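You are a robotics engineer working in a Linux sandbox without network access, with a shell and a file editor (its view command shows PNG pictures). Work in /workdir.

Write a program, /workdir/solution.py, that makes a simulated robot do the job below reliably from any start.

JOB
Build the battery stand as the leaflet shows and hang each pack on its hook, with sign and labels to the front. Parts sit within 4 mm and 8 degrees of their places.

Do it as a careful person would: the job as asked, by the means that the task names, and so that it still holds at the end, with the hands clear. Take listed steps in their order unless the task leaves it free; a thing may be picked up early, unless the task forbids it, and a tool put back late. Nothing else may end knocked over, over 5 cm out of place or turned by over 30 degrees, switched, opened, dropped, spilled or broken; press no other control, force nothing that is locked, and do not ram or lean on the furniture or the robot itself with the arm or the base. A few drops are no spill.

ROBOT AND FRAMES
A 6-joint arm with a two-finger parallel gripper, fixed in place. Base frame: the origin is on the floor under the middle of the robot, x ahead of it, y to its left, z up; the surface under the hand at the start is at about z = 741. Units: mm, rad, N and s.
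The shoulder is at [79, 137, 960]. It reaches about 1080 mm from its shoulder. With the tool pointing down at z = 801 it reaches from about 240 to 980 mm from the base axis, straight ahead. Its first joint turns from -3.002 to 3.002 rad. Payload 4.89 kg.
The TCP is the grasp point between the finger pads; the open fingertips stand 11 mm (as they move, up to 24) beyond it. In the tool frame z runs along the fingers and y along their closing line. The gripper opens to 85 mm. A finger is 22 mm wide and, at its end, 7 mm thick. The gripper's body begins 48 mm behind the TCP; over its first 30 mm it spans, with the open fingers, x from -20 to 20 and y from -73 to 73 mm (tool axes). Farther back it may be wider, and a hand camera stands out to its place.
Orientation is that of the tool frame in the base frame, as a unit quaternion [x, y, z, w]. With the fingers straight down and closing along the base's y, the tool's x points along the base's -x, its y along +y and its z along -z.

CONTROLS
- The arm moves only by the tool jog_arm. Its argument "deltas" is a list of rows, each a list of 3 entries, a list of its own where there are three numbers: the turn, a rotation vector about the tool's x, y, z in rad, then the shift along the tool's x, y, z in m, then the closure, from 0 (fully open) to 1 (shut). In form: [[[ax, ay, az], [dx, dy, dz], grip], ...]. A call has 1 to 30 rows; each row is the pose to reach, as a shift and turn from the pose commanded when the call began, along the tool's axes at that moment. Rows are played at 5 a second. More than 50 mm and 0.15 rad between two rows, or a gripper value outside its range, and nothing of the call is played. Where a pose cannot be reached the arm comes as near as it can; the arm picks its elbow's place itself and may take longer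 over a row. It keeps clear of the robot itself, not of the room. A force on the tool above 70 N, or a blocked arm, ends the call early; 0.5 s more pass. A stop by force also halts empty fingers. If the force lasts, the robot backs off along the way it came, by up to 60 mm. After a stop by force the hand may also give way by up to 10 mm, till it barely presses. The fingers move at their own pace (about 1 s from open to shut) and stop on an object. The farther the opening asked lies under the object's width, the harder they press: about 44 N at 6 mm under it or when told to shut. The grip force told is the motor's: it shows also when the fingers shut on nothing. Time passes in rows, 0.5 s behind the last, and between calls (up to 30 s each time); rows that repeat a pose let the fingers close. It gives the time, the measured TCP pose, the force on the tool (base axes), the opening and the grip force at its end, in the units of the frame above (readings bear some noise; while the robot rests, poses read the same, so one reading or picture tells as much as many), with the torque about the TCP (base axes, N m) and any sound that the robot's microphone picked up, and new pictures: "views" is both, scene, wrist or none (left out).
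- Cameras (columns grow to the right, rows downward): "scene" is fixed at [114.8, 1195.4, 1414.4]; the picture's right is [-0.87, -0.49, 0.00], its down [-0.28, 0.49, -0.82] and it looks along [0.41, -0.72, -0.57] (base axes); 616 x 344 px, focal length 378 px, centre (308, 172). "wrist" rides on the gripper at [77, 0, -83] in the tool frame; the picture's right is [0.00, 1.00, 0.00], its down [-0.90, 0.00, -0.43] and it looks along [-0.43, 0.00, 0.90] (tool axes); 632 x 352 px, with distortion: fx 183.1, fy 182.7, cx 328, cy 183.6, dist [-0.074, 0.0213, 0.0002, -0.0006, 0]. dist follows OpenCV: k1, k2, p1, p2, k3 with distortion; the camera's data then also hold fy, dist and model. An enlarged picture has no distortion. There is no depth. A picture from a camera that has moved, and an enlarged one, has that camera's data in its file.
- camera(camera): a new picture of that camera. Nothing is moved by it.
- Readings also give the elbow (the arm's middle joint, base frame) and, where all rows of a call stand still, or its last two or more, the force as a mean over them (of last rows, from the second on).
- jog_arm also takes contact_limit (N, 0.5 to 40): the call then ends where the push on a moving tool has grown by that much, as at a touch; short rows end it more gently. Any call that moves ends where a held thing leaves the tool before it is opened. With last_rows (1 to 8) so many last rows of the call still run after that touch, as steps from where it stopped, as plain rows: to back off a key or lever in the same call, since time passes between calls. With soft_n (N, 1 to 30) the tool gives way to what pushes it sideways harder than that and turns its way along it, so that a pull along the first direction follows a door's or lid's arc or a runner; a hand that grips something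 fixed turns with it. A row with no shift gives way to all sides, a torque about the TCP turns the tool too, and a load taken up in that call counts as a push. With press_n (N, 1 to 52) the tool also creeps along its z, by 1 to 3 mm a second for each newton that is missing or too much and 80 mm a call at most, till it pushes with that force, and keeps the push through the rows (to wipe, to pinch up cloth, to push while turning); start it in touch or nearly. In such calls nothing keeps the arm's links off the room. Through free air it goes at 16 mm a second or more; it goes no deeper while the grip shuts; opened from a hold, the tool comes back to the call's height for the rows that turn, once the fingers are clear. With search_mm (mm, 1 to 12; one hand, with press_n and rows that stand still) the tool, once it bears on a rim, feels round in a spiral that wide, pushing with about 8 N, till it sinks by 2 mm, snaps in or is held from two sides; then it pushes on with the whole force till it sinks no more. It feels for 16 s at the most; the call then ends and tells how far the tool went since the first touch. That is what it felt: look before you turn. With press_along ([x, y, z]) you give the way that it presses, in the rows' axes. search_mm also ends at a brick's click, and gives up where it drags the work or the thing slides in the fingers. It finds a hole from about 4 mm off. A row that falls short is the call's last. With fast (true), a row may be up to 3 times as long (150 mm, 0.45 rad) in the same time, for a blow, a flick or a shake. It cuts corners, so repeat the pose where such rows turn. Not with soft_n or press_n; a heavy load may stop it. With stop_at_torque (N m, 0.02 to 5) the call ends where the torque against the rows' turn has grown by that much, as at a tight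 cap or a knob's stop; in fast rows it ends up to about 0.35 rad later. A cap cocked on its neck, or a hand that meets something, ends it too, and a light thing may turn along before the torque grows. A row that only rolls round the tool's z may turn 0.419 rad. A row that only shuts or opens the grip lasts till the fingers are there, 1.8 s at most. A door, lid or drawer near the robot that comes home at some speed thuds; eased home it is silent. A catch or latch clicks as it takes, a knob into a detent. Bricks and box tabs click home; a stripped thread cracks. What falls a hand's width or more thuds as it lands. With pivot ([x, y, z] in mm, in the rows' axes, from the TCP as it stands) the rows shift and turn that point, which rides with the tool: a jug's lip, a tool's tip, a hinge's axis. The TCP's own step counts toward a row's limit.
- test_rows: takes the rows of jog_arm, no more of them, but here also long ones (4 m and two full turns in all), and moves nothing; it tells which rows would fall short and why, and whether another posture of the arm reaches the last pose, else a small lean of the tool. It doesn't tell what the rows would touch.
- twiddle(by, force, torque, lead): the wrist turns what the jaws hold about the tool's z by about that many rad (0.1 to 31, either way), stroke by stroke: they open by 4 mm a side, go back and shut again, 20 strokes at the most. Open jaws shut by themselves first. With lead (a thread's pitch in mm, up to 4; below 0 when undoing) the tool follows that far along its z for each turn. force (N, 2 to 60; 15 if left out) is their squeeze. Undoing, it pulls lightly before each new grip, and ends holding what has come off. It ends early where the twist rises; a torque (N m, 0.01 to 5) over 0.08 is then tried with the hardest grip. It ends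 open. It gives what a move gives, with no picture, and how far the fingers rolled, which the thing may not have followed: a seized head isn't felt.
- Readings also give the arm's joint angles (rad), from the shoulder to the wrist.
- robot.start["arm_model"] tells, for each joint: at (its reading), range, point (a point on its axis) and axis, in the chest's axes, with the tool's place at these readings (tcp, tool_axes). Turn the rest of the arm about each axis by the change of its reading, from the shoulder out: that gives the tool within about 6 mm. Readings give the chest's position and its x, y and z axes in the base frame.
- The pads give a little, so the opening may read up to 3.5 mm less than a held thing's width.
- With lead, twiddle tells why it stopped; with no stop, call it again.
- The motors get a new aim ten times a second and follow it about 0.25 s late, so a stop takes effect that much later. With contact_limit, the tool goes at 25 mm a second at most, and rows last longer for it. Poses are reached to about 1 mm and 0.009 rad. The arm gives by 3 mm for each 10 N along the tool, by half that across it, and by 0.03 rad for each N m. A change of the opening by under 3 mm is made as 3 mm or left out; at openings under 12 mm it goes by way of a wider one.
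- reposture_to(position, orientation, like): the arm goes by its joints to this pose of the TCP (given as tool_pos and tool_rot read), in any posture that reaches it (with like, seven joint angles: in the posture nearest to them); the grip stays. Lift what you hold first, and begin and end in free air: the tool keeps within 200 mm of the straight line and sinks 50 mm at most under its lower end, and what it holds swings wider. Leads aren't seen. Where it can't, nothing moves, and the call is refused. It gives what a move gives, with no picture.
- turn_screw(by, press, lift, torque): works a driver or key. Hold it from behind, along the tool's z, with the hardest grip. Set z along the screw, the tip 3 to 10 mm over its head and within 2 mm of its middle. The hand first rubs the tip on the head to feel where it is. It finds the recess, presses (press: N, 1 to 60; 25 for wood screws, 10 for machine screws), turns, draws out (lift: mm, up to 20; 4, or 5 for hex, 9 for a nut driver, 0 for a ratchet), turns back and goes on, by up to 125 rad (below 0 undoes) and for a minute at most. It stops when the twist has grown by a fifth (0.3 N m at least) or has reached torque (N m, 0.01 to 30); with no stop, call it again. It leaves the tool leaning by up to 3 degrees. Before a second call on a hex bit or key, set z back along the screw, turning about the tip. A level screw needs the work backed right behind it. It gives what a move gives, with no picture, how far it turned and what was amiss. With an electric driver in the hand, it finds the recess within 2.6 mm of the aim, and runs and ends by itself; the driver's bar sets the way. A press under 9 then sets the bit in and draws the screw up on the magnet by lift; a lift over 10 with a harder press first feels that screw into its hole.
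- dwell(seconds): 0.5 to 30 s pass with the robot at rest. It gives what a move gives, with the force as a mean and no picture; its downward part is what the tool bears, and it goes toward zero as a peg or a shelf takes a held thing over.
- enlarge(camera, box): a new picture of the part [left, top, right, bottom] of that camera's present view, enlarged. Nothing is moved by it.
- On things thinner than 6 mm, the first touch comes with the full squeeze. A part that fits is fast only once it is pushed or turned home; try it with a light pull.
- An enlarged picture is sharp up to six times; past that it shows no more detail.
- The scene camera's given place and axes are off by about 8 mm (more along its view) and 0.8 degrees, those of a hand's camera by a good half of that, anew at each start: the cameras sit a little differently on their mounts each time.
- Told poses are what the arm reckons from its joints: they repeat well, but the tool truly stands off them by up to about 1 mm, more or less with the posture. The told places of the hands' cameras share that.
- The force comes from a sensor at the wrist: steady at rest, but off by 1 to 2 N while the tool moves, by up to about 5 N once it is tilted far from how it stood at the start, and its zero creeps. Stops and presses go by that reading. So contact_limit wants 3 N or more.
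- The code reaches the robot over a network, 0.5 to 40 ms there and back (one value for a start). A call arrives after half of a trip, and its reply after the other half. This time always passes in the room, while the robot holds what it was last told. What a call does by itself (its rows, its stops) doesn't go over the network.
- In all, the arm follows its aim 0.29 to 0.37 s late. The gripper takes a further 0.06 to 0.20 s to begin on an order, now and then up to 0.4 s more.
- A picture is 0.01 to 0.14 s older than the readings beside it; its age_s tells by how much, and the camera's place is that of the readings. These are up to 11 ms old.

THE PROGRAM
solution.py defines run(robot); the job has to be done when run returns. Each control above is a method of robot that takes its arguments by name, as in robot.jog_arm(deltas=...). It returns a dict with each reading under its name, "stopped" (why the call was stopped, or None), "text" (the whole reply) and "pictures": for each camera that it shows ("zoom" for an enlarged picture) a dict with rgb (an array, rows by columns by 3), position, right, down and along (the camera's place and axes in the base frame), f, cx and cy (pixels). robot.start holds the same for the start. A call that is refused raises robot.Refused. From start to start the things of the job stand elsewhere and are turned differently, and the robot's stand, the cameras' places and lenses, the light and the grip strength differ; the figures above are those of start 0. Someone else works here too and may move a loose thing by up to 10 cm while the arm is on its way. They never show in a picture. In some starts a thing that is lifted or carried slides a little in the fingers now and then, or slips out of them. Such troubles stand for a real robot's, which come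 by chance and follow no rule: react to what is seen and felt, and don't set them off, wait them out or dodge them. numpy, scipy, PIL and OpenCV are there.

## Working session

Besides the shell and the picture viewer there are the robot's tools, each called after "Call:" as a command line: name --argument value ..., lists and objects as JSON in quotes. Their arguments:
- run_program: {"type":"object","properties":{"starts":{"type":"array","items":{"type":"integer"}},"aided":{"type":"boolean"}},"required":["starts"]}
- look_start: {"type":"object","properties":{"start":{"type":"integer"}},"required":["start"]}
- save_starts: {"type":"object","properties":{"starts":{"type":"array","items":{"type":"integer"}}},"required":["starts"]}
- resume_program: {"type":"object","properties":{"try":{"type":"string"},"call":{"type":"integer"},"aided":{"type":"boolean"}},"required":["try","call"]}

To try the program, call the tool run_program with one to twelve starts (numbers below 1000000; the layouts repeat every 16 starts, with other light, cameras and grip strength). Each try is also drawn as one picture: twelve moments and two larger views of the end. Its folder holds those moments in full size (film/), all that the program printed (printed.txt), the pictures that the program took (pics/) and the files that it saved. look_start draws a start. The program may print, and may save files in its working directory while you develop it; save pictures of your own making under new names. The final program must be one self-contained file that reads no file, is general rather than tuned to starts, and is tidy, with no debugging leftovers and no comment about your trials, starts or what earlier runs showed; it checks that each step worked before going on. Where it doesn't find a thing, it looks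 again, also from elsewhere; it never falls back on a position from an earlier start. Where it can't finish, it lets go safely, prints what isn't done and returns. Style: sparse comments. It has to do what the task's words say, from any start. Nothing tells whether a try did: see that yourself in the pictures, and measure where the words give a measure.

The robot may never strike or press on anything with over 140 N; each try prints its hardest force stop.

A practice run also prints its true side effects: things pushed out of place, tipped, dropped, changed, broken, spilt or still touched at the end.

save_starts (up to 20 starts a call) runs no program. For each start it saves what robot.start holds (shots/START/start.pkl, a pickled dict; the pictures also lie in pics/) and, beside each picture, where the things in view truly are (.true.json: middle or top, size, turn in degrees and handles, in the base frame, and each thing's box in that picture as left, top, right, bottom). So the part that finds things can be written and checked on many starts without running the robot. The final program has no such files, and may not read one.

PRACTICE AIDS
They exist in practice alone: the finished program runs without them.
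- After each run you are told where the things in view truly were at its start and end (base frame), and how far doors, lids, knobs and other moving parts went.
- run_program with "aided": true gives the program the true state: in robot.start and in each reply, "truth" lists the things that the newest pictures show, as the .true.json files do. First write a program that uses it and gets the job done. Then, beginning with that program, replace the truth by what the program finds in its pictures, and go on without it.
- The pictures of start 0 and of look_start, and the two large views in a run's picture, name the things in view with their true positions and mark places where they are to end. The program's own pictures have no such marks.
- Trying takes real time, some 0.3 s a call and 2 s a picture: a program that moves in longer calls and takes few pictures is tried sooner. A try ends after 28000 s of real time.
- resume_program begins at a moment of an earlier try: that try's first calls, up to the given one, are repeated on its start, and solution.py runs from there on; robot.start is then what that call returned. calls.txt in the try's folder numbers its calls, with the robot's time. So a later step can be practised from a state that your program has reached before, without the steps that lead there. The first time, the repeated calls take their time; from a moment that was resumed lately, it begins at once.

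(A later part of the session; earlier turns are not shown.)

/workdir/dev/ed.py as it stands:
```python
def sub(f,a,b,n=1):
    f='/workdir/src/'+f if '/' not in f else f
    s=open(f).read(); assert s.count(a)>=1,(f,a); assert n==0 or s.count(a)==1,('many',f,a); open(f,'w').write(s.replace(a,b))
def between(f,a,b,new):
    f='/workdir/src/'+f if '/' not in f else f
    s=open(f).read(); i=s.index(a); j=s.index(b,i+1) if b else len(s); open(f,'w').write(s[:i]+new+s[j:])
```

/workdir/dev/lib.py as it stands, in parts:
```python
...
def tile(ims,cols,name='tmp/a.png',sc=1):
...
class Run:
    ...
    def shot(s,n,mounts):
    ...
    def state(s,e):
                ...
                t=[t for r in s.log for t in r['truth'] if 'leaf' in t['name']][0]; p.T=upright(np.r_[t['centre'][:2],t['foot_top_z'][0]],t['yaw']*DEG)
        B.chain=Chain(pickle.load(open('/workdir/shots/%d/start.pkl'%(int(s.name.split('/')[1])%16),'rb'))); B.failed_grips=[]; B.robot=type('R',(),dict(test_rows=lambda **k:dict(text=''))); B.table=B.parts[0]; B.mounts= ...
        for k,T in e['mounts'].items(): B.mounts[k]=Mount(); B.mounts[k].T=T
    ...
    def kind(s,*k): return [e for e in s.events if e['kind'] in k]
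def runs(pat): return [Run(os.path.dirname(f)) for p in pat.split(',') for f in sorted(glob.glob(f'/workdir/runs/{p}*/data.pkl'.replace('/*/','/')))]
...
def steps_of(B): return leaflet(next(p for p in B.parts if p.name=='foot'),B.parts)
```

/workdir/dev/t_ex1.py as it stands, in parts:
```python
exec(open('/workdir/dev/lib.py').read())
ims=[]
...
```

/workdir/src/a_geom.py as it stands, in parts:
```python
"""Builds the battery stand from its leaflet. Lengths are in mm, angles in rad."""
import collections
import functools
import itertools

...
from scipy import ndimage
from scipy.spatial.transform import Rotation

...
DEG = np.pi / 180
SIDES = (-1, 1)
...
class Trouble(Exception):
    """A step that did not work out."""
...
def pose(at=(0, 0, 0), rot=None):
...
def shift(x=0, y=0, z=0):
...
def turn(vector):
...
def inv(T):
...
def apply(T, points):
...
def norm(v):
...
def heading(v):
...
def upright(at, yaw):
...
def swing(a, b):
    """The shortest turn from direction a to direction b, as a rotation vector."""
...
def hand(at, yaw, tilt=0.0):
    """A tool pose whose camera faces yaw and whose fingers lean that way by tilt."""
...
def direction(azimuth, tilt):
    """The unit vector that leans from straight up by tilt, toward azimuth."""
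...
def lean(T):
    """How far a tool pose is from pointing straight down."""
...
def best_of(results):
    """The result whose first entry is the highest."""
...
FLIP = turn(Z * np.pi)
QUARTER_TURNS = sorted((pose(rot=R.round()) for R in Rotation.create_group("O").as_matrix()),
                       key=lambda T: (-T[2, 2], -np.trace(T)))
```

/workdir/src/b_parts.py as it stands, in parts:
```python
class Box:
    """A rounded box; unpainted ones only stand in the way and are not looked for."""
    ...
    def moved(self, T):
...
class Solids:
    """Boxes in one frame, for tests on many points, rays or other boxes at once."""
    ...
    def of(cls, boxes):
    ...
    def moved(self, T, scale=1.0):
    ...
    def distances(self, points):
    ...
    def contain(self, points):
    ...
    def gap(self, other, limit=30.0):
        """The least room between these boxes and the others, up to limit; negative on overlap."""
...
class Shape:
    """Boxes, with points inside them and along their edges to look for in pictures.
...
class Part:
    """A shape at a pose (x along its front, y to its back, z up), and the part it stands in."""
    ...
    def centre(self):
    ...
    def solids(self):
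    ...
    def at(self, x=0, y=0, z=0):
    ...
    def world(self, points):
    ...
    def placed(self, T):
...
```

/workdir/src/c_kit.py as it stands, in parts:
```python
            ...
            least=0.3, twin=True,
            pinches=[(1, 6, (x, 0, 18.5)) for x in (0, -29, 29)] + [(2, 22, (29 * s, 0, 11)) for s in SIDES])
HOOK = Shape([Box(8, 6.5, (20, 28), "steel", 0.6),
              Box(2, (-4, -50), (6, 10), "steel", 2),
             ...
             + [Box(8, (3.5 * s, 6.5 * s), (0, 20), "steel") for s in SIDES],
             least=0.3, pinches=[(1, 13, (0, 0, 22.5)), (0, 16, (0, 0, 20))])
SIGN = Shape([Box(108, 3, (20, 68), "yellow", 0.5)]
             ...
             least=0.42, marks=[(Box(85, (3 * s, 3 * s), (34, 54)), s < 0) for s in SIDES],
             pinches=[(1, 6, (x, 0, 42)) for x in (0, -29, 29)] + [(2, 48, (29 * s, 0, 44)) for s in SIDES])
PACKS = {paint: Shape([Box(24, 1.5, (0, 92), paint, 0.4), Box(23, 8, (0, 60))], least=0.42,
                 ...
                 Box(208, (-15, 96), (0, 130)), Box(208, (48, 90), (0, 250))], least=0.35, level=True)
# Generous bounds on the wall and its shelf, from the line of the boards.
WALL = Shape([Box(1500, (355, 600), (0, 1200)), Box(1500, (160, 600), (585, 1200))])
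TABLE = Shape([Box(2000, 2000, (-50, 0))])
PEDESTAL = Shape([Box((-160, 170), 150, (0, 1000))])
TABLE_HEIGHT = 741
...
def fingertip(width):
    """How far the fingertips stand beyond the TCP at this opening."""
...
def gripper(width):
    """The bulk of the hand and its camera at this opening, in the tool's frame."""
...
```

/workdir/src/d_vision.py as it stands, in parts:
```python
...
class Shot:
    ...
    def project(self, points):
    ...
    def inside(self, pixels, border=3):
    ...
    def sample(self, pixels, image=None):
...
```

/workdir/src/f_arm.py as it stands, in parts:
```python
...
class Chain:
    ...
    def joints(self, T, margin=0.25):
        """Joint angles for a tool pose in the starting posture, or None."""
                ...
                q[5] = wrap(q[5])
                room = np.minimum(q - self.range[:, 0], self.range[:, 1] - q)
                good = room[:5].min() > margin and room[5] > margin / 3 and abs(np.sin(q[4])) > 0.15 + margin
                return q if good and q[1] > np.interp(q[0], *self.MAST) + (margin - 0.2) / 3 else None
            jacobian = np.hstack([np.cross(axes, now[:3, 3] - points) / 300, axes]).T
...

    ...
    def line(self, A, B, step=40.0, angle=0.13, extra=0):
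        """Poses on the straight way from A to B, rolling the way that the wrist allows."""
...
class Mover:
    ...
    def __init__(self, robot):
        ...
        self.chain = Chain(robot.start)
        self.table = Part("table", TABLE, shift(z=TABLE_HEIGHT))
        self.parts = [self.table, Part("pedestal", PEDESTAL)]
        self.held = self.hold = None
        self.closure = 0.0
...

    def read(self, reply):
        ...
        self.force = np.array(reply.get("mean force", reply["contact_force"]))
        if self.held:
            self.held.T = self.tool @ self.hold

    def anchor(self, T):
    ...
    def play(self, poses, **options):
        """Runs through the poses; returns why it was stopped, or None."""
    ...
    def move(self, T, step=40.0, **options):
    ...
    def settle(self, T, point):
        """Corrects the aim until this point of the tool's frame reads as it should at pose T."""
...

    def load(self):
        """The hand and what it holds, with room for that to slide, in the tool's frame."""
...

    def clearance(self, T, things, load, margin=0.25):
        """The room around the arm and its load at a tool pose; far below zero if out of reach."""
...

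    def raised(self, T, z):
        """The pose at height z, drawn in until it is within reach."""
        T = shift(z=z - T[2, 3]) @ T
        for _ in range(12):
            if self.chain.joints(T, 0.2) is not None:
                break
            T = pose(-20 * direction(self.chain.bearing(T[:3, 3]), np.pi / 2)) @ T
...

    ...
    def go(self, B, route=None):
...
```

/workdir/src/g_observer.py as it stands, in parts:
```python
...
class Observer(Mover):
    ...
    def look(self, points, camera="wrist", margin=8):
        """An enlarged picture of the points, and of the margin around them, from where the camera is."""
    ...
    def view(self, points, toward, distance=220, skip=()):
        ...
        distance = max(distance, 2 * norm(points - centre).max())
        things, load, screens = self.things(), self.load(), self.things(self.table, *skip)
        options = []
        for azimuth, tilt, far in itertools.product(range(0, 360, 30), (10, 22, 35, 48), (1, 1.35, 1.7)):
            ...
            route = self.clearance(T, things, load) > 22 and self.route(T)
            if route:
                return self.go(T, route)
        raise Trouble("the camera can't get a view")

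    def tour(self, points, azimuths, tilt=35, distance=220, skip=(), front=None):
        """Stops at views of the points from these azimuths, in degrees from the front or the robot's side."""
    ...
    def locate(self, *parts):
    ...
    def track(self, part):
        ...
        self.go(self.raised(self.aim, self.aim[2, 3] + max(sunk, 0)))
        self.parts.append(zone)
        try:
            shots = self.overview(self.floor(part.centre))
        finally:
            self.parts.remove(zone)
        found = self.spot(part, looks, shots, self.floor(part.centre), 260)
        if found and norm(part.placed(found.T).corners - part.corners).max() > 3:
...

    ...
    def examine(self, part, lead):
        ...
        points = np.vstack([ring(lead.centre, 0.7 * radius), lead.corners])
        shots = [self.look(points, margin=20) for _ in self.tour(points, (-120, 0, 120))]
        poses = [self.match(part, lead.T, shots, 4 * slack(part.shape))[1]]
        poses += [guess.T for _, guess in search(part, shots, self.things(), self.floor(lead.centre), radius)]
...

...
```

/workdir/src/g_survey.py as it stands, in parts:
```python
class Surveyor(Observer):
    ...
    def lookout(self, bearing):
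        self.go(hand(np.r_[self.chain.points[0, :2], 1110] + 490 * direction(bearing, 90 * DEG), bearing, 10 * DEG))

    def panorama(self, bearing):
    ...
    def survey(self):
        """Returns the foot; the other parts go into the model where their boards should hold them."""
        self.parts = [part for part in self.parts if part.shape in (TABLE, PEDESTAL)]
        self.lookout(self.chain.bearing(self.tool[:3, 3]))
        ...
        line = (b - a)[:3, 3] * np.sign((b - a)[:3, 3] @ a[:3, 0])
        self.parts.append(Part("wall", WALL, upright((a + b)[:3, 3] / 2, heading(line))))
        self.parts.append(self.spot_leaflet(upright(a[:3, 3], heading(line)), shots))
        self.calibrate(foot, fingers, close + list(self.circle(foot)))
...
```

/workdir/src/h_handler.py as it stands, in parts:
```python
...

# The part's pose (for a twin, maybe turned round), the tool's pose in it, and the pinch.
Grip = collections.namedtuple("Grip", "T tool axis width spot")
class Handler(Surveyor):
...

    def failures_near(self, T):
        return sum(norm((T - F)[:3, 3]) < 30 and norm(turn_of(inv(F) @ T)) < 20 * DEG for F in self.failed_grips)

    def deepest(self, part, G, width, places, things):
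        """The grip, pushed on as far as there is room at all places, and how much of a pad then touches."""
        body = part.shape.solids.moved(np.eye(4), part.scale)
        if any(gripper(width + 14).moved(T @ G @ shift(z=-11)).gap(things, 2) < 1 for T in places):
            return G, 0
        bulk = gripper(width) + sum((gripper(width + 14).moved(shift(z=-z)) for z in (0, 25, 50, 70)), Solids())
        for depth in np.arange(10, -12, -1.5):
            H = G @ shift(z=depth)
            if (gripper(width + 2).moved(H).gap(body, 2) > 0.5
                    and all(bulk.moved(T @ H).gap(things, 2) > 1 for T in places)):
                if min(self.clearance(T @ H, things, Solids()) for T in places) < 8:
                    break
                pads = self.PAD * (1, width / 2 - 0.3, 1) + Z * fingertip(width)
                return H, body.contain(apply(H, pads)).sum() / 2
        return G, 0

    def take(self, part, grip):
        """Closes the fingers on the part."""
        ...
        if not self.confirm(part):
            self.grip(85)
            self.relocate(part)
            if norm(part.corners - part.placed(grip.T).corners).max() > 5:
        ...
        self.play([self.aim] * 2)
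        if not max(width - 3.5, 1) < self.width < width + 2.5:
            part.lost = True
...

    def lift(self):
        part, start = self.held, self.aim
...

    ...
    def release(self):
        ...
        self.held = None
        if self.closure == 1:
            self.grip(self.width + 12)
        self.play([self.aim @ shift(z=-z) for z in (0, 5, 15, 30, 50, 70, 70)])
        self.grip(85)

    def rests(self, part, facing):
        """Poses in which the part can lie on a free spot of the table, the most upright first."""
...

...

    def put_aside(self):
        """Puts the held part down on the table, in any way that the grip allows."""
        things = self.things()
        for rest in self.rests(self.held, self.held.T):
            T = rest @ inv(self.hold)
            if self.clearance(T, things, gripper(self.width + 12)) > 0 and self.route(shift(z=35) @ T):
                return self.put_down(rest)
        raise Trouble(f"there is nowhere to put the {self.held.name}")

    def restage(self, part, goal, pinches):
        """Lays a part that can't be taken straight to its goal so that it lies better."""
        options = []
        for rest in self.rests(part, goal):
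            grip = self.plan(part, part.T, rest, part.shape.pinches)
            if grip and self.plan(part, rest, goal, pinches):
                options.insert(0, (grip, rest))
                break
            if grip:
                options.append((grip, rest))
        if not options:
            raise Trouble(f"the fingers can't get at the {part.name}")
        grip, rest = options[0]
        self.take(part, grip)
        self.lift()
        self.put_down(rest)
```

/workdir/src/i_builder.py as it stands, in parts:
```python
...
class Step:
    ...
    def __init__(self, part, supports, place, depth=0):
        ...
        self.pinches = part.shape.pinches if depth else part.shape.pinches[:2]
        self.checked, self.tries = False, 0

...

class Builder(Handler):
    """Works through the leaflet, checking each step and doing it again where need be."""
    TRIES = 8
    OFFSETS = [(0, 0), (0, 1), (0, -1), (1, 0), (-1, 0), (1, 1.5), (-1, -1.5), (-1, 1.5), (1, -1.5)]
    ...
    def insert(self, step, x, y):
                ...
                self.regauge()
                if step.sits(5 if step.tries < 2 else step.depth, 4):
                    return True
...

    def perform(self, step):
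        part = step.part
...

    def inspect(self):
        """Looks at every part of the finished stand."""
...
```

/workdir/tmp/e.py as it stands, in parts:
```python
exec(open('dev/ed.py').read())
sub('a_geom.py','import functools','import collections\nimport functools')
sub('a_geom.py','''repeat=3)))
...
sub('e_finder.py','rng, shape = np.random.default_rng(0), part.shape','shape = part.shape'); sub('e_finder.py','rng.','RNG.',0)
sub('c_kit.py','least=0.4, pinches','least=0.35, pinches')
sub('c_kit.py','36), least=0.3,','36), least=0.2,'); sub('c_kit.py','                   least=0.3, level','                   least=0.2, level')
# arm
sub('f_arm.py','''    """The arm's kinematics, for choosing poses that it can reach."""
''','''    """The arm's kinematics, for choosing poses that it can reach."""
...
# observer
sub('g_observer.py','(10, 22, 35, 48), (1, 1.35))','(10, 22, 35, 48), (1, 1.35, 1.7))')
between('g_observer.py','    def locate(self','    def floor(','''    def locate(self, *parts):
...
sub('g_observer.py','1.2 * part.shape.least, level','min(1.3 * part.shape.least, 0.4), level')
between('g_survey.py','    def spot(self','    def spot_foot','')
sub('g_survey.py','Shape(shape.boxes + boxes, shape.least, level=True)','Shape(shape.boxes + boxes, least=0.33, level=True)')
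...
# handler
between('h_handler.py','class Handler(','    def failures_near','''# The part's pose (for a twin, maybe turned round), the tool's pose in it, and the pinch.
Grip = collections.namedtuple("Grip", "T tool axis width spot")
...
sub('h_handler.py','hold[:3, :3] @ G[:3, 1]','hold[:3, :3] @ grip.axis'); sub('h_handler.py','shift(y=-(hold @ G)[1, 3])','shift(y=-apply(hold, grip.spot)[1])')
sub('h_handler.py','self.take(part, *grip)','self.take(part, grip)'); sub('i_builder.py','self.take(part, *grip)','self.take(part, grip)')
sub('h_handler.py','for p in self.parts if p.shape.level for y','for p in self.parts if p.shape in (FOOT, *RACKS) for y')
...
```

View /workdir/tmp/a.png

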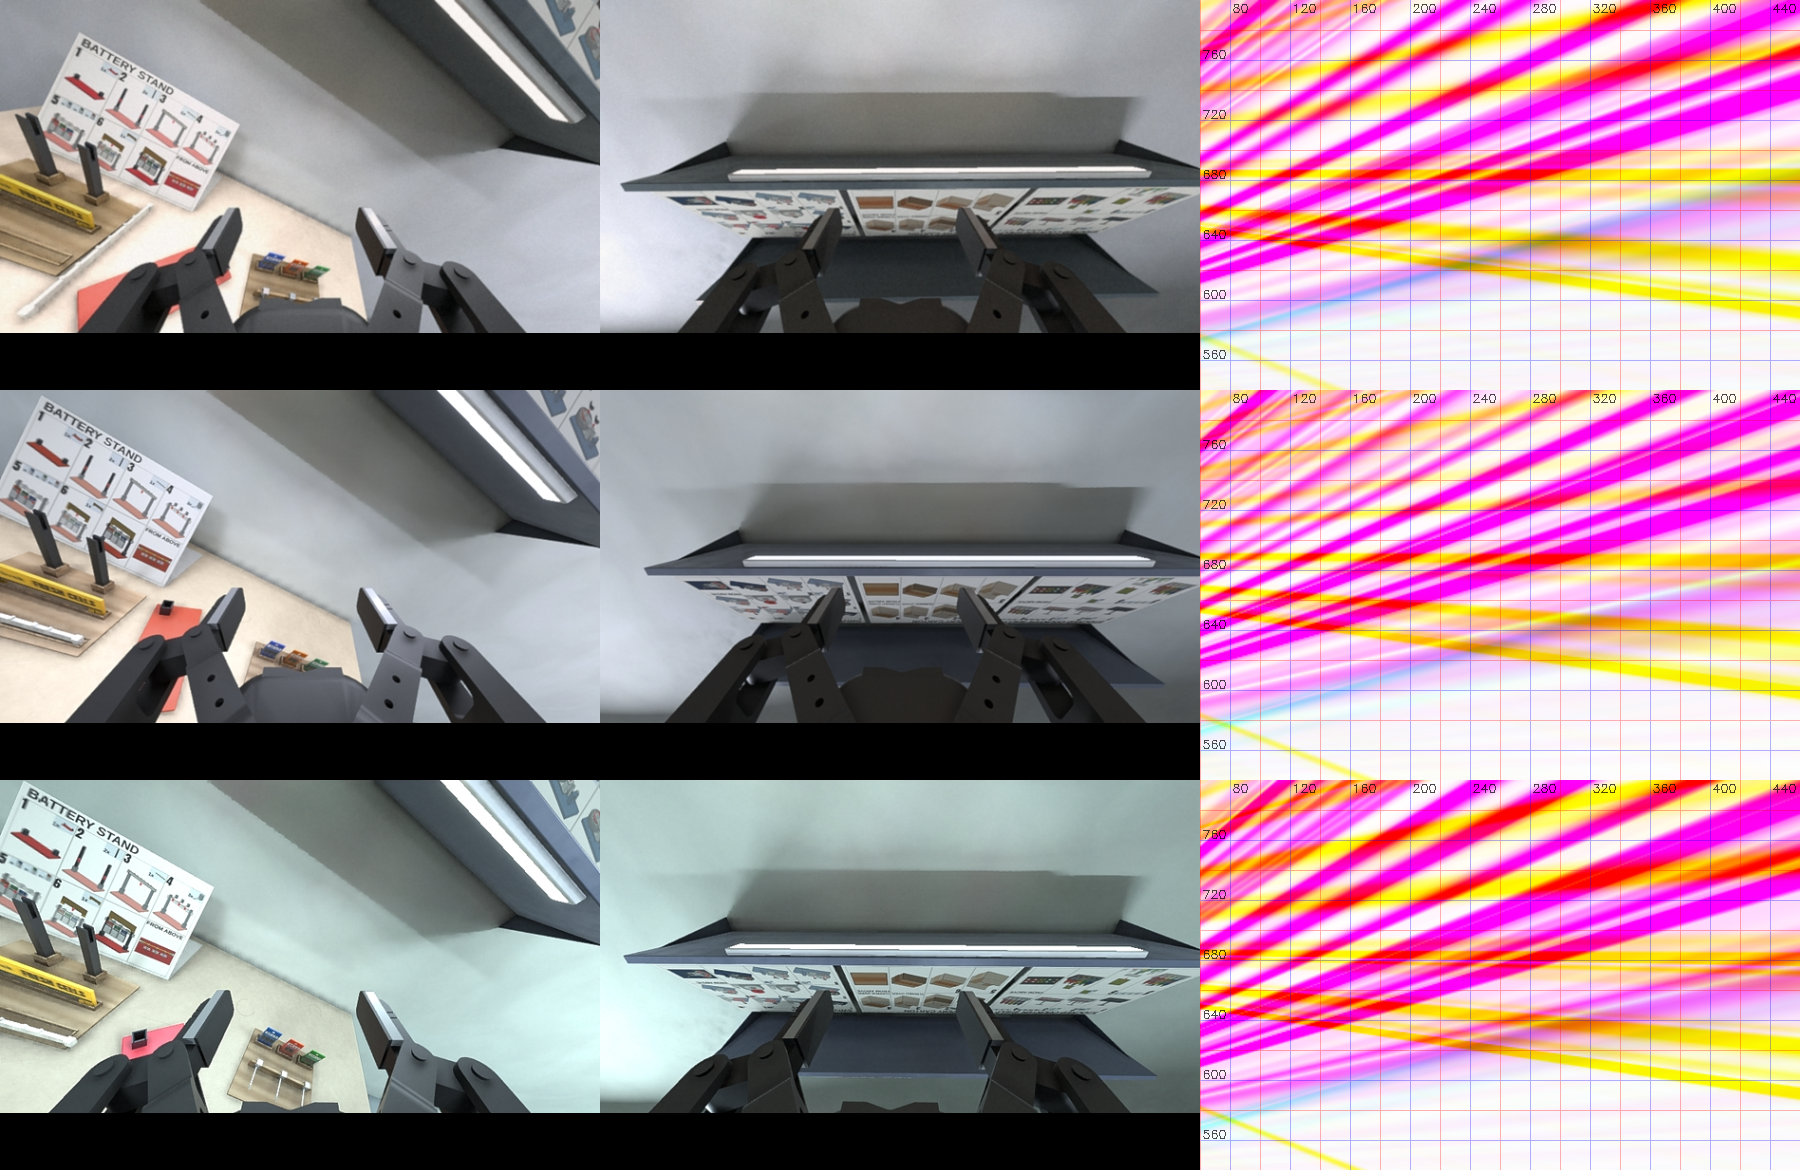

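```bash
cd /workdir && export OMP_NUM_THREADS=1 && python3 - <<'E'
exec(open('dev/ed.py').read())
sub('a_geom.py','import collections\n','import collections\nimport contextlib\n')
sub('a_geom.py','from scipy.spatial.transform','from scipy.sparse.csgraph import dijkstra\nfrom scipy.spatial.transform')
sub('c_kit.py','WALL = Shape([Box(1500, (355, 600), (0, 1200)), Box(1500, (160, 600), (585, 1200))])','WALL = Shape([Box(1500, (350, 600), (0, 1200)), Box(1500, (45, 600), (625, 1200))])')
sub('c_kit.py','# Generous bounds on the wall and its shelf, from the line of the boards.','# Bounds on the wall and its shelf, from the line of the boards.')
sub('c_kit.py','(0, 16, (0, 0, 20))])','(0, 16, (0, 0, 20)), (2, 28, (0, 0, 14))])')
sub('g_survey.py','''        self.go(hand(np.r_[self.chain.points[0, :2], 1110] + 490 * direction(bearing, 90 * DEG), bearing, 10 * DEG))
''','''        at = np.r_[self.chain.points[0, :2], TABLE_HEIGHT + 335] + 475 * direction(bearing, 90 * DEG)
        self.go(self.raised(hand(at, bearing, 10 * DEG), at[2]))
''')
sub('g_survey.py','''        self.parts.append(Part("wall", WALL, upright((a + b)[:3, 3] / 2, heading(line))))
''','''        self.wall.T, self.wall.lost = upright((a + b)[:3, 3] / 2, heading(line)), False
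''')
sub('g_survey.py','(TABLE, PEDESTAL)]','(TABLE, PEDESTAL, WALL)]')
sub('f_arm.py','''        self.table = Part("table", TABLE, shift(z=TABLE_HEIGHT))
        self.parts = [self.table, Part("pedestal", PEDESTAL)]
''','''        self.table, self.wall = Part("table", TABLE, shift(z=TABLE_HEIGHT)), Part("wall", WALL)
        self.wall.lost = True
        self.parts = [self.table, self.wall, Part("pedestal", PEDESTAL)]
''')
sub('f_arm.py','''                room = np.minimum(q - self.range[:, 0], self.range[:, 1] - q)
                good = room[:5].min() > margin and room[5] > margin / 3 and abs(np.sin(q[4])) > 0.15 + margin
''','''                room = np.minimum(q - self.range[:, 0], self.range[:, 1] - q) * (1, 1, 1, 3, 1, 3)
                good = room.min() > margin and abs(np.sin(q[4])) > 0.15 + margin
''')
sub('f_arm.py','''drawn in until it is within reach."""''','''drawn in until it is within reach and clear of the shelf."""''')
sub('f_arm.py','''        for _ in range(12):
            if self.chain.joints(T, 0.2) is not None:
''','''        for _ in range(12):
            if self.clearance(T, Solids() if self.wall.lost else self.wall.solids, gripper(self.width), 0.2) > 20:
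''')
sub('f_arm.py','''    def load(self):''','''    @contextlib.contextmanager
    def avoiding(self, part):
        self.parts.append(part)
        try:
            yield
        finally:
            self.parts.remove(part)

    def load(self):''')
sub('g_observer.py','''        self.parts.append(zone)
        try:
            shots = self.overview(self.floor(part.centre))
        finally:
            self.parts.remove(zone)
''','''        with self.avoiding(zone):
            shots = self.overview(self.floor(part.centre))
''')
sub('g_observer.py','''        shots = [self.look(points, margin=20) for _ in self.tour(points, (-120, 0, 120))]
''','''        with self.avoiding(lead):
            shots = [self.look(points, margin=20) for _ in self.tour(points, (-120, 0, 120), skip=[lead])]
''')

between('h_handler.py',"# The part's pose (for a twin",'    def failures_near','''# The part's pose (for a twin, maybe turned round), the tool's pose in it, and the width between the pads.
Grip = collections.namedtuple("Grip", "T tool width")


def pinch_poses(part, pinches, degrees):
    """Rows of rank, width, spot and the tool's pose in the part, in steps all round each pinch."""
    angles = np.arange(0, 360, degrees) * DEG
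    for (rank, (axis, width, spot)), angle, side in itertools.product(enumerate(pinches), angles, SIDES):
        y, spot = side * np.eye(3)[axis], np.array(spot) * part.scale
        z = turn(y * angle)[:3, (axis + 1) % 3]
        yield rank, width * part.scale, spot, pose(spot, np.c_[np.cross(y, z), y, z]) @ shift(z=-fingertip(width))


def tipped(T, spot, G, cant):
    """The pose that the fingers tip a part into if they come at a cant."""
    return T @ pose(spot) @ turn(G[:3, 0] * cant * DEG) @ pose(-spot)


def slenderness(part, T):
    """The part's height at pose T, over the width that it stands on."""
    corners = part.placed(turn(swing(T[2, :3], Z) + X * np.pi * (T[2, 2] < -0.99))).solids.corners()
    sole = corners[corners[:, 2] < corners[:, 2].min() + 0.5]
    return np.ptp(corners[:, 2]) / max(np.ptp(sole[:, :2], axis=0).min(), 0.1)


class Handler(Surveyor):
    """Grips parts, carries them and puts them down."""
    PAD = np.array(list(itertools.product(range(-10, 11, 4), SIDES, (-2, -3.5, -5, -7, -9, -12, -16, -20))))
    CANTS = (0, -13, 13)

    def __init__(self, robot):
        super().__init__(robot)
        self.failed_grips = []

    def grips(self, part, goal, pinches):
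        """Rows of cost, grip and the part's pose once the fingers have closed."""
        starts = [part.T, part.T @ FLIP] if part.shape.twin else [part.T]
        for rank, width, spot, G in pinch_poses(part, pinches, 7.5):
            for T, cant in itertools.product(starts, self.CANTS[:1] if part.base else self.CANTS):
                start = tipped(T, spot, G, cant)
                a, b = lean(start @ G), lean(goal @ G)
                if a < 65 * DEG and b < 95 * DEG:
                    blind = max(0, spot[0] * G[0, 0])
                    failures = self.failures_near(start @ G) + self.failures_near(goal @ G)
                    cost = a * a + b * b + 0.05 * rank + 0.016 * blind + 0.03 * abs(cant) + 0.7 * failures
                    yield cost, Grip(T, G, width), start

    def plan(self, part, goal, pinches):
        """The best grip for taking the part to the goal, or None."""
        things, best, chosen = self.things(part), np.inf, None
        for cost, grip, start in sorted(self.grips(part, goal, pinches), key=lambda row: row[0]):
            if cost >= best:
                break
            G, touch = self.deepest(part, grip.tool, grip.width, (start, goal), things)
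            if touch:
                a, b = (self.chain.joints(T @ G)[5] for T in (start, goal))
                cost += 0.02 * (abs(a) + abs(b) + abs(a - b)) + max(abs(a), abs(b), 2.7) - 2.7 + 8 / touch
                cost += self.chain.joints(shift(z=70) @ goal @ shift(y=-55) @ G) is None
                if cost < best:
                    best, chosen = cost, grip._replace(tool=inv(grip.T) @ start @ G)
        return chosen

''')
between('h_handler.py','    def deepest','    def take','''    def deepest(self, part, G, width, places, things):
        """The grip, pushed on as far as there is room at all places, and how much of a pad then touches."""
        if any(gripper(width + 14).moved(T @ G @ shift(z=-11)).gap(things, 2) < 1 for T in places):
            return G, 0
        body = part.shape.solids.moved(np.eye(4), part.scale)
        bulk = gripper(width) + sum((gripper(width + 14).moved(shift(z=-z)) for z in (0, 25, 50, 70)), Solids())
        for depth in np.arange(10, -12, -1.5):
            H = G @ shift(z=depth)
            if (gripper(width + 2).moved(H).gap(body, 2) > 0.5
                    and all(bulk.moved(T @ H).gap(things, 2) > 1 for T in places)):
                pads = self.PAD * (1, width / 2 - 0.3, 1) + Z * fingertip(width)
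                touch = body.contain(apply(H, pads)).sum() / 2
                stops = (U for T in places for U in (T @ H, T @ H @ shift(z=-70), shift(z=70) @ T @ H))
                return H, touch * (touch >= 4 and all(self.clearance(U, things, Solids()) > 8 for U in stops))
        return G, 0

''')
between('h_handler.py','        if not max(width - 3.5, 1)','    def lift','''        self.hold = self.seat(part)
        self.held, part.base = part, None
        self.failed_grips.pop()

    def seat(self, part):
        """The part's pose in the closed fingers, by the pinch that the opening tells of."""
        hold, pads = inv(self.tool) @ part.T, shift(z=fingertip(self.width) - 8)
        options = [(abs(hold[1, axis]), hold[:3, axis] * np.sign(hold[1, axis]), spot)
                   for axis, width, spot in part.shape.pinches
                   if -3.5 < self.width - width * part.scale < 2.5 and abs(hold[1, axis]) > 0.15]
        if self.width < 1 or not options:
            part.lost = True
            raise Trouble(f"the fingers missed the {part.name}")
        _, axis, spot = best_of(options)
        hold = pads @ turn(swing(axis, Y)) @ inv(pads) @ hold
        return shift(y=-apply(hold, np.array(spot) * part.scale)[1]) @ hold

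''')
between('h_handler.py','    def rests(self',None,'''
class Rescuer(Handler):
    """Gets a part that lies badly into a pose from which it can be fitted."""

    def free_spots(self, part):
        """Spots on the table with room around them, at a handy distance from the arm."""
        grid = self.wall.world(list(itertools.product(range(-440, 461, 20), range(-220, 201, 20), [0])))
        grid[:, 2] = self.table.T[2, 3]
        things = self.things(part, self.table)
        low, high = (things.distances(grid + z * Z).min(axis=0) for z in (0, 150))
        merit = np.minimum(low, 130) + 0.2 * high - 0.2 * np.abs(norm((grid - self.chain.points[0])[:, :2]) - 560)
        spots = []
        for spot in grid[np.argsort(-merit)]:
            if len(spots) < 3 and all(norm(spot - other) > 180 for other in spots):
                spots.append(spot)
        return spots

    def rests(self, part):
        """Poses in which the part can be left on the table."""
        things = self.things(part, self.table)
        for Q, yaw, spot in itertools.product(QUARTER_TURNS, (0, 45 * DEG), self.free_spots(part)):
            low = part.placed(Q).solids.corners()[:, 2].min()
            rest = upright(spot, heading(self.wall.T[:3, 0]) + yaw) @ shift(*-part.placed(Q).centre[:2], -low) @ Q
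            if slenderness(part, rest) < 40 and part.placed(rest).solids.gap(things) > 15:
                yield rest

    def workable(self, part, T, cants=(0,), steepest=65):
        """For each grip of a fixed list, whether the arm can use it on the part at pose T."""
        things = self.things(part)
        return np.array([any(lean(U @ G) < steepest * DEG and self.failures_near(U @ G) < 2
                             and self.deepest(part, G, width, [U], things)[1]
                             for U in (tipped(T, spot, G, cant) for cant in cants))
                         for _, width, spot, G in pinch_poses(part, part.shape.pinches, 15)])

    def stages(self, part, goal, pinches):
        """The rests that the part can be taken to, those with the easiest way on to its goal first."""
        first = self.workable(part, part.T, self.CANTS)
        if not (self.held or first.any()):
            return []
        last = sum(self.workable(part, T, steepest=95) for T in ([goal, goal @ FLIP] if part.shape.twin else [goal]))
        last[len(last) * len(pinches) // len(part.shape.pinches):] = 0
        rests = list(self.rests(part))
        able = np.array([last] + [self.workable(part, rest) for rest in rests], float)
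        risks = np.array([0] + [slenderness(part, rest) / 8 for rest in rests])
        costs = dijkstra(1 + 2 / (able @ able.T + 0.01) + risks, indices=0)[1:]
        shared = able[1:] @ (first | bool(self.held))
        return [rests[k] for k in np.argsort(costs + 1 / (shared + 0.01)) if shared[k]]

    def put_down(self, rests):
        """Leaves the held part in the first of these poses that the grip allows."""
        things = self.things()
        for rest in rests:
            T = rest @ inv(self.hold)
            room = self.clearance(T, things, gripper(self.width) + gripper(self.width + 12), 0.15)
            route = room > -2 and self.route(shift(z=35) @ T)
            if route:
                self.go(shift(z=35) @ T, route)
                self.regauge()
                T = shift(z=12) @ rest @ inv(self.hold)
                if not self.move(T, 5, contact_limit=5):
                    self.settle(T, self.hold[:3, 3])
                self.lower(rest[2, 3])
                return self.release()
        raise Trouble(f"there is nowhere to put the {self.held.name}")

    def restage(self, part, goal, pinches):
        """Takes the part one stage nearer to a pose from which it can go to its goal."""
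        stages = self.stages(part, goal, pinches)
        for rest in stages:
            grip = self.plan(part, rest, part.shape.pinches)
            if grip:
                self.take(part, grip)
                self.lift()
                self.regauge()
                return self.put_down([rest] + stages)
        self.shove(part)

    def shoves(self, part):
        """Rows of cost and the tool's poses before and after a push that brings the part into the open."""
        things, hover = self.things(part), Solids.of([Box(60, 60, (40, 300))])
        for azimuth, length in itertools.product(np.arange(0, 360, 30) * DEG, (25, 50, 80)):
            way = direction(azimuth, 90 * DEG)
            track = sum((part.solids.moved(pose(s * way + 4 * Z)) for s in range(5, length + 1, 5)), Solids())
            cost = (track.gap(things) < 0) * length / 15 - hover.moved(pose(part.centre + length * way)).gap(things) / 40
            tip = part.centre - 3 * Z
            while part.solids.distances(tip[None] + np.outer(range(0, 60, 10), Z)).min() < 18:
                tip = tip - 2 * way
            for yaw, tilt, roll in itertools.product(range(0, 360, 45), (10, 30, 45, 58), (0, 180)):
                A = hand(tip, azimuth + yaw * DEG, tilt * DEG) @ turn(Z * roll * DEG) @ shift(z=-fingertip(0))
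                yield cost + tilt / 150 + 0.5 * self.failures_near(A), A, pose((length + 10) * way) @ A

    def shove(self, part):
        """Pushes a part that can't be gripped aside with the closed fingers."""
        self.grip(0)
        for _, A, B in sorted(self.shoves(part), key=lambda row: row[0]):
            ways = (A @ shift(z=-70), A, self.things()), (A, B, self.things(part)), (B, B @ shift(z=-70), self.things(part))
            if all(gripper(0).moved(T).gap(things, 2) > 1 and self.clearance(T, things, Solids()) > 8
                   for a, b, things in ways for T in self.chain.line(a, b, 15)):
                self.failed_grips.append(A)
                self.go(A @ shift(z=-70))
                part.lost = True
                if not self.move(A, 5, contact_limit=5):
                    self.move(B, 5, contact_limit=5)
                    part.T = pose(0.7 * (self.tool - A)[:3, 3]) @ part.T
                return self.release()
        raise Trouble(f"the fingers can't get at the {part.name}")
''')
sub('h_handler.py','''        if self.closure == 1:
            self.grip(self.width + 12)
        self.play([self.aim @ shift(z=-z) for z in (0, 5, 15, 30, 50, 70, 70)])
        self.grip(85)
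''','''        if self.closure == 1 and self.width > 1:
            self.grip(self.width + 12)
        self.play([self.aim @ shift(z=-z) for z in (0, 5, 15, 30, 50, 70, 70)])
        self.spread()

    def spread(self):
        """Opens the empty hand as far as there is room."""
        things = self.things()
        self.grip(next((w for w in range(85, int(self.width), -10) if gripper(w).moved(self.tool).gap(things) > 3),
                       self.width))
''')
sub('h_handler.py','''            self.grip(85)
            self.relocate(part)''','''            self.relocate(part)''')
sub('g_observer.py','''            if route:
                return self.go(T, route)
''','''            if route:
                self.go(T, route)
                return self.grip(85) if self.closure and not self.held else None
''')
sub('i_builder.py','class Builder(Handler)','class Builder(Rescuer)')
sub('i_builder.py','TRIES = 8','TRIES = 14')
sub('i_builder.py','self.checked, self.tries = False, 0','self.checked, self.tries, self.balks = False, 0, 0')
sub('i_builder.py','5 if step.tries < 2 else step.depth','step.depth if step.balks else 5')
between('i_builder.py','    def perform','    def inspect','''    def put_aside(self):
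        step = next(step for step in self.steps if step.part is self.held)
        self.failed_grips.append(step.place() @ inv(self.hold))
        self.put_down(self.stages(step.part, step.place(), step.pinches))

    def perform(self, step):
        part = step.part
        step.balks += self.held is part
        if self.held and (self.held is not part or step.balks % 2 == 0):
            self.put_aside()
        self.locate(*step.supports)
        if self.pending()[0] is not step:
            raise Trouble("the stand has come apart")
        if not self.held:
            self.locate(part)
            if step.sits(4, 8):
                return self.check(step)
            grip = self.plan(part, step.place(), step.pinches)
            if not grip or self.failures_near(grip.T @ grip.tool) > 1:
                return self.restage(part, step.place(), step.pinches)
            self.take(part, grip)
            self.pull_out(step)
        self.approach(step)
        for offset in self.OFFSETS[:5 + 4 * step.balks]:
            if self.clearance(step.place() @ inv(self.hold), self.things(), gripper(self.width), 0.1) < -1:
                self.put_aside()
                raise Trouble(f"the {part.name} has turned in the fingers")
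            if (self.insert if step.depth else self.hang)(step, *offset):
                part.T, part.base, self.held = step.place(), self.foot, None
                self.release()
                return self.check(step)
            self.regauge()
        raise Trouble(f"the {part.name} won't go into its place")

''')
sub('i_builder.py','''            if self.held:
                self.put_aside()
            self.lookout''','''            if self.held:
                self.put_down(self.rests(self.held))
            self.lookout''')
E
grep -n "closure" src/*.py
```

```text
src/f_arm.py:102:        self.closure = 0.0
src/f_arm.py:124:        return [[turn_of(D).tolist(), (D[:3, 3] / 1000).tolist(), self.closure] for D in steps]
src/f_arm.py:148:        self.closure = float(np.clip(1 - width / 85, 0, 1))
src/g_observer.py:54:                return self.grip(85) if self.closure and not self.held else None
src/h_handler.py:166:        if self.closure == 1 and self.width > 1:
src/i_builder.py:189:                if self.closure and not self.held:
```

```bash
cd /workdir && export OMP_NUM_THREADS=1 && python3 - <<'E'
exec(open('dev/ed.py').read())
between('h_handler.py','    corners = part.placed(turn(swing','\n\nclass Handler','''    corners = part.shape.solids.corners()
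    heights = corners @ T[2, :3]
    sole = np.ptp(corners[heights < heights.min() + 0.5], axis=0)
    return np.ptp(heights) / max(np.median(sole), 0.1)
''')
sub('g_observer.py','''        things, load, screens = self.things(), self.load(), self.things(self.table, *skip)
''','''        things, screens = self.things(), self.things(self.table, *skip)
        load = self.load() if self.held else gripper(85)
''')
sub('g_observer.py','''                return self.grip(85) if self.closure and not self.held else None
''','''                if self.closure and not self.held:
                    self.grip(85)
                return
''')
sub('f_arm.py','''            if self.clearance(T, Solids() if self.wall.lost else self.wall.solids, gripper(self.width), 0.2) > 20:
''','''            if self.headroom(T, 0.2) > 20:
''')
sub('f_arm.py','''    def raised(self''','''    def headroom(self, T, margin):
        return self.clearance(T, Solids() if self.wall.lost else self.wall.solids, gripper(self.width), margin)

    def raised(self''')
sub('h_handler.py','''        self.play([self.aim @ shift(z=-z) for z in (0, 5, 15, 30, 50, 70, 70)])
''','''        way_back = (self.aim @ shift(z=-z) for z in (5, 15, 30, 50, 70, 70))
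        self.play([self.aim] + [T for T in way_back if self.headroom(T, 0) > 5])
''')
sub('/workdir/dev/lib.py',"B.table=B.parts[0];","B.table=B.parts[0]; B.closure=0; B.wall=next((p for p in B.parts if p.name=='wall'),None);")
E
cat > dev/t_rescue.py <<'E'
exec(open('/workdir/dev/lib.py').read())
def solve(B,st,verbose=True):
    p=st.part; out=[]; t=time.time()
    for _ in range(5):
        g=B.plan(p,st.place(),st.pinches)
        if g: out.append('GO(%.0f,%.0f)'%(lean(g.T@g.tool)/DEG,lean(st.place()@g.tool)/DEG)); break
        for rest in B.stages(p,st.place(),st.pinches):
            g=B.plan(p,rest,p.shape.pinches)
            if g: p.T=rest; out.append('%s@%s'%(rest[2,:3].round().astype(int),apply(inv(B.wall.T),p.centre)[:2].round().astype(int))); break
        else:
            L=[]; B.grip=B.release=lambda *a:None
            def move(T,*a,**k): L.append(T); B.tool=T
            B.move=move
            try: T=p.T; B.shove(p); p.lost=False; p.T=pose((L[1]-L[0])[:3,3]*.8)@T; out.append('SHOVE %.0f/%.0f'%(norm((L[1]-L[0])[:3,3]),lean(L[0])/DEG))
            except Trouble: out.append('STUCK'); break
    return ' '.join(out)+' %.0fs'%(time.time()-t)
if __name__=='__main__':
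    for a in sys.argv[1:]:
        r,call=a.split(':'); R=Run(r); e=[e for e in R.kind('measure') if e['call']<int(call)][-1]; B=R.state(e)
        p=B.parts[e['index'][0]] if len(e['index'])==1 else [p for p in B.parts if p.lost][0]; p.lost=False; st=[s for s in steps_of(B) if s.part is p][0]
        print(a,p.name,solve(B,st),flush=True)
E
(python3 dev/t_rescue.py 021_start53:472 021_start52:393 021_start49:305 & python3 dev/t_rescue.py 021_start48:305 021_start47:200; wait)
```

```text
021_start48:305 hook [1 0 0]@[440 200] GO(38,52) 19s
021_start53:472 green pack [ 0 -1  0]@[460 200] [0 0 1]@[-160 -220] GO(0,0) 59s
021_start52:393 hook [1 0 0]@[ 440 -220] GO(52,38) 23s
021_start47:200 cross bar [0 1 0]@[-260 -220] [0 1 0]@[-260 -220] [0 1 0]@[-260 -220] [0 1 0]@[-260 -220] [0 1 0]@[-260 -220] 145s
021_start49:305 cross bar [0 1 0]@[460 200] [0 1 0]@[460 200] [0 1 0]@[460 200] [0 1 0]@[460 200] [0 1 0]@[460 200] 130s
```

```bash
cd /workdir && export OMP_NUM_THREADS=1 && cat > /tmp/t5.py <<'E'
exec(open('/workdir/dev/lib.py').read())
R=Run('021_start49'); e=[e for e in R.kind('measure') if e['call']<305][-1]; B=R.state(e)
p=B.parts[e['index'][0]]; st=[s for s in steps_of(B) if s.part is p][0]
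f=lambda a:' '.join('%d/%d%s'%(k//48,k%48//2*15,'-+'[k%2]) for k in np.flatnonzero(a))
print('goal',f(B.workable(p,st.place(),steepest=95)))
seen={}
for rest in B.rests(p):
    k=tuple(rest[2,:3].round().astype(int)); seen[k]=seen.get(k,0)+B.workable(p,rest)
for k,v in seen.items(): print(k,f(v))
E
python3 /tmp/t5.py
```

```text
goal 0/120- 0/120+ 0/135- 0/135+ 0/150- 0/150+ 0/165- 0/165+ 0/180- 0/180+ 0/195- 0/195+ 0/210- 0/210+ 0/225- 0/225+ 0/240- 0/240+ 1/135- 1/135+ 1/150- 1/150+ 1/165- 1/165+ 1/180- 1/180+ 1/195- 1/195+ 1/210- 1/210+ 1/225- 1/225+ 2/135- 2/135+ 2/150- 2/150+ 2/165- 2/165+ 2/180- 2/180+ 2/195- 2/195+ 2/210- 2/210+ 2/225- 2/225+
(np.int64(0), np.int64(0), np.int64(1)) 0/135- 0/135+ 0/150- 0/150+ 0/165- 0/165+ 0/180- 0/180+ 0/195- 0/195+ 0/210- 0/210+ 0/225- 0/225+ 0/240- 0/240+ 1/135- 1/135+ 1/150- 1/150+ 1/165- 1/165+ 1/180- 1/180+ 1/195- 1/195+ 1/210- 1/210+ 1/225- 1/225+ 1/240- 1/240+ 2/135- 2/135+ 2/150- 2/150+ 2/165- 2/165+ 2/180- 2/180+ 2/195- 2/195+ 2/210- 2/210+ 2/225- 2/225+ 2/240- 2/240+
(np.int64(0), np.int64(1), np.int64(0)) 3/75- 3/90- 3/105- 3/255+ 3/270+ 3/285+ 4/75- 4/90- 4/105- 4/255+ 4/270+ 4/285+
(np.int64(-1), np.int64(0), np.int64(0)) 0/30+ 0/45+ 0/60+ 0/120+ 0/135+ 0/150+ 0/210- 0/225- 0/240- 0/300- 0/315- 0/330- 1/30+ 1/45+ 1/60+ 1/120+ 1/135+ 1/150+ 1/210- 1/225- 1/240- 1/300- 1/315- 1/330- 2/30+ 2/45+ 2/135+ 2/150+ 2/210- 2/225- 2/240- 2/330-
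(np.int64(1), np.int64(0), np.int64(0)) 0/30- 0/45- 0/60- 0/120- 0/135- 0/150- 0/210+ 0/225+ 0/240+ 0/300+ 0/315+ 0/330+ 1/30- 1/45- 1/135- 1/150- 1/210+ 1/225+ 1/240+ 1/330+ 2/30- 2/45- 2/60- 2/120- 2/135- 2/150- 2/210+ 2/225+ 2/240+ 2/300+ 2/315+ 2/330+
(np.int64(0), np.int64(-1), np.int64(0)) 3/75+ 3/90+ 3/105+ 3/255- 3/270- 3/285- 4/75+ 4/90+ 4/105+ 4/255- 4/270- 4/285-
(np.int64(0), np.int64(0), np.int64(-1)) 0/0- 0/0+ 0/15- 0/15+ 0/30- 0/30+ 0/45- 0/45+ 0/60- 0/60+ 0/315- 0/315+ 0/330- 0/330+ 0/345- 0/345+ 1/0- 1/0+ 1/15- 1/15+ 1/30- 1/30+ 1/45- 1/45+ 1/60+ 1/315- 1/330- 1/330+ 1/345- 1/345+ 2/0- 2/0+ 2/15- 2/15+ 2/30- 2/30+ 2/45- 2/45+ 2/60- 2/315+ 2/330- 2/330+ 2/345- 2/345+
```

```bash
cd /workdir && export OMP_NUM_THREADS=1 && python3 - <<'E'
exec(open('dev/ed.py').read())
sub('c_kit.py','''[(1, 6, (x, 0, 18.5)) for x in (0, -29, 29)] + [(2, 22, (29 * s, 0, 11)) for s in SIDES])''','''[(1, 6, (x, 0, 18.5)) for x in (0, -29, 29)]
            + [(2, 22, (x, 0, 11)) for x in (-29, 29, -110, 110)])''')
sub('c_kit.py','''[(1, 6, (x, 0, 42)) for x in (0, -29, 29)] + [(2, 48, (29 * s, 0, 44)) for s in SIDES])''','''[(1, 6, (x, 0, 42)) for x in (0, -29, 29)] + [(2, 48, (x, 0, 44)) for x in (0, -29, 29)])''')
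E
cat > dev/t_rescue2.py <<'E'
__name__='x'; exec(open('/workdir/dev/t_rescue.py').read())
rng=np.random.default_rng(int(sys.argv[1])); Rs=runs('020_'); names=sys.argv[3].split(',')
for n in range(int(sys.argv[2])):
    R=Rs[rng.integers(len(Rs))]; name=names[n%len(names)]
    es=[e for e in R.kind('regauge') if name in e['parts'][e['index']][0]]; B=R.state(es[rng.integers(len(es))]); p=B.held; B.held=None
    st=[s for s in steps_of(B) if s.part is p][0]; foot=st.part and [q for q in B.parts if q.name=='foot'][0]; board=[q for q in B.parts if q.name==('hb' if name in('hook','pack') else 'fb')][0]
    while True:
        k=rng.uniform(-.1,1.1); at=foot.T[:3,3]*k+board.T[:3,3]*(1-k)+np.r_[rng.normal(0,50,2),0]; Q=QUARTER_TURNS[rng.integers(24)]
        if slenderness(p,Q)>4: continue
        T=upright(at,rng.uniform(0,7))@shift(*-p.placed(Q).centre[:2],-p.placed(Q).solids.corners()[:,2].min())@Q
        z=next((z for z in (0,8*p.scale,12*p.scale,14*p.scale) if p.placed(shift(z=z+1)@T).solids.gap(B.things(p))>0),None)
        if z is not None: break
    p.T=shift(z=z)@T; p.base=None
    print(R.name,p.name,Q[2,:3].astype(int),'z%.0f'%z,apply(inv(foot.T),p.centre)[:2].round(),'->',solve(B,st),flush=True)
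E
(python3 dev/t_rescue.py 021_start49:305; python3 dev/t_rescue2.py 1 6 sign,bar) > /tmp/o1 2>&1 & timeout 560 python3 dev/t_rescue2.py 2 16 hook,pack,hook,post > /tmp/o2 2>&1; cat /tmp/o1 /tmp/o2
```

```text
021_start49:305 cross bar [1 0 0]@[-240 -220] GO(45,45) 39s
020/27 sign [ 0 -1  0] z11 [147.  -0.] -> GO(15,103) 0s
020/6 cross bar [0 1 0] z12 [-20.  27.] -> GO(15,90) 1s
020/8 sign [ 0 -1  0] z11 [29.  9.] -> STUCK 10s
020/3 cross bar [0 0 1] z8 [188. -84.] -> GO(0,0) 0s
020/9 sign [ 0 -1  0] z11 [ 41. -18.] -> [1 0 0]@[-360 -220] GO(45,45) 39s
020/5 cross bar [0 1 0] z11 [305. 135.] -> GO(15,90) 1s
020/8 hook [0 0 1] z0 [  7. -96.] -> GO(0,0) 0s
020/8 blue pack [ 0 -1  0] z11 [ -2. -98.] -> [0 0 1]@[-180 -220] GO(8,8) 22s
020/3 hook [1 0 0] z0 [-137. -166.] -> [1 0 0]@[-440 -220] GO(52,38) 18s
020/6 post [-1  0  0] z12 [-3. 34.] -> GO(45,45) 0s
020/5 hook [-1  0  0] z8 [-191.   52.] -> GO(38,52) 0s
020/6 orange pack [0 1 0] z0 [ -21. -126.] -> [0 0 1]@[-180 -220] GO(0,0) 23s
020/11 hook [-1  0  0] z11 [-96. -60.] -> GO(38,52) 0s
020/27 post [-1  0  0] z11 [-27. -35.] -> GO(52,38) 1s
020/11 hook [ 0  0 -1] z0 [ 17. 113.] -> [-1  0  0]@[ 460 -200] GO(38,52) 18s
020/3 blue pack [ 0 -1  0] z12 [-29. -30.] -> [ 0 -1  0]@[ 280 -220] [0 0 1]@[ 280 -220] GO(0,0) 50s
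020/27 hook [-1  0  0] z7 [ -92. -157.] -> GO(52,38) 0s
020/7 post [1 0 0] z0 [-76.  79.] -> GO(54,39) 1s
020/0 hook [ 0  0 -1] z0 [  50. -173.] -> [ 0 -1  0]@[460 200] [0 0 1]@[-280 -220] GO(0,0) 36s
020/7 green pack [0 1 0] z11 [-23. -28.] -> [0 0 1]@[-200 -220] GO(0,0) 25s
020/0 hook [ 0  0 -1] z7 [ 107. -270.] -> SHOVE 35/10 SHOVE 35/10 SHOVE 35/10 SHOVE 35/10 SHOVE 35/10 11s
020/0 post [-1  0  0] z11 [ 83. 133.] -> GO(45,45) 0s
```

```bash
cd /workdir && export OMP_NUM_THREADS=1 && cat > /tmp/t7.py <<'E'
exec(open('/workdir/dev/lib.py').read())
ims=[]
for R in runs('020_start0/,020_start2/,020_start3/,020_start7/,020_start8/,020_start9/,020_start11/,020_start13/,020_start6/'):
    e=R.kind('measure')[0]; B=R.state(e); W=B.wall.T; k=.4
    u,v=np.meshgrid(np.arange(-700,700,1/k),np.arange(420,-420,-1/k)); P=apply(W,np.stack([u,v,0*u],-1)); P[...,2]=B.table.T[2,3]
    im=np.zeros(u.shape+(3,),np.float32)
    for n in range(e['first']):
        if R.log[n]['camera']!='wrist' or R.log[n]['pic']['f']>450: continue
        s=B.shot(n); px=s.project(P); x=s.sample(px)*s.inside(px)[...,None]; im=np.maximum(im,x)
    ims.append(grid(im.astype(np.uint8),-700,700,-420,420,k,100))
tile(ims,3)
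E
python3 /tmp/t7.py
```

```text
(no output)
```

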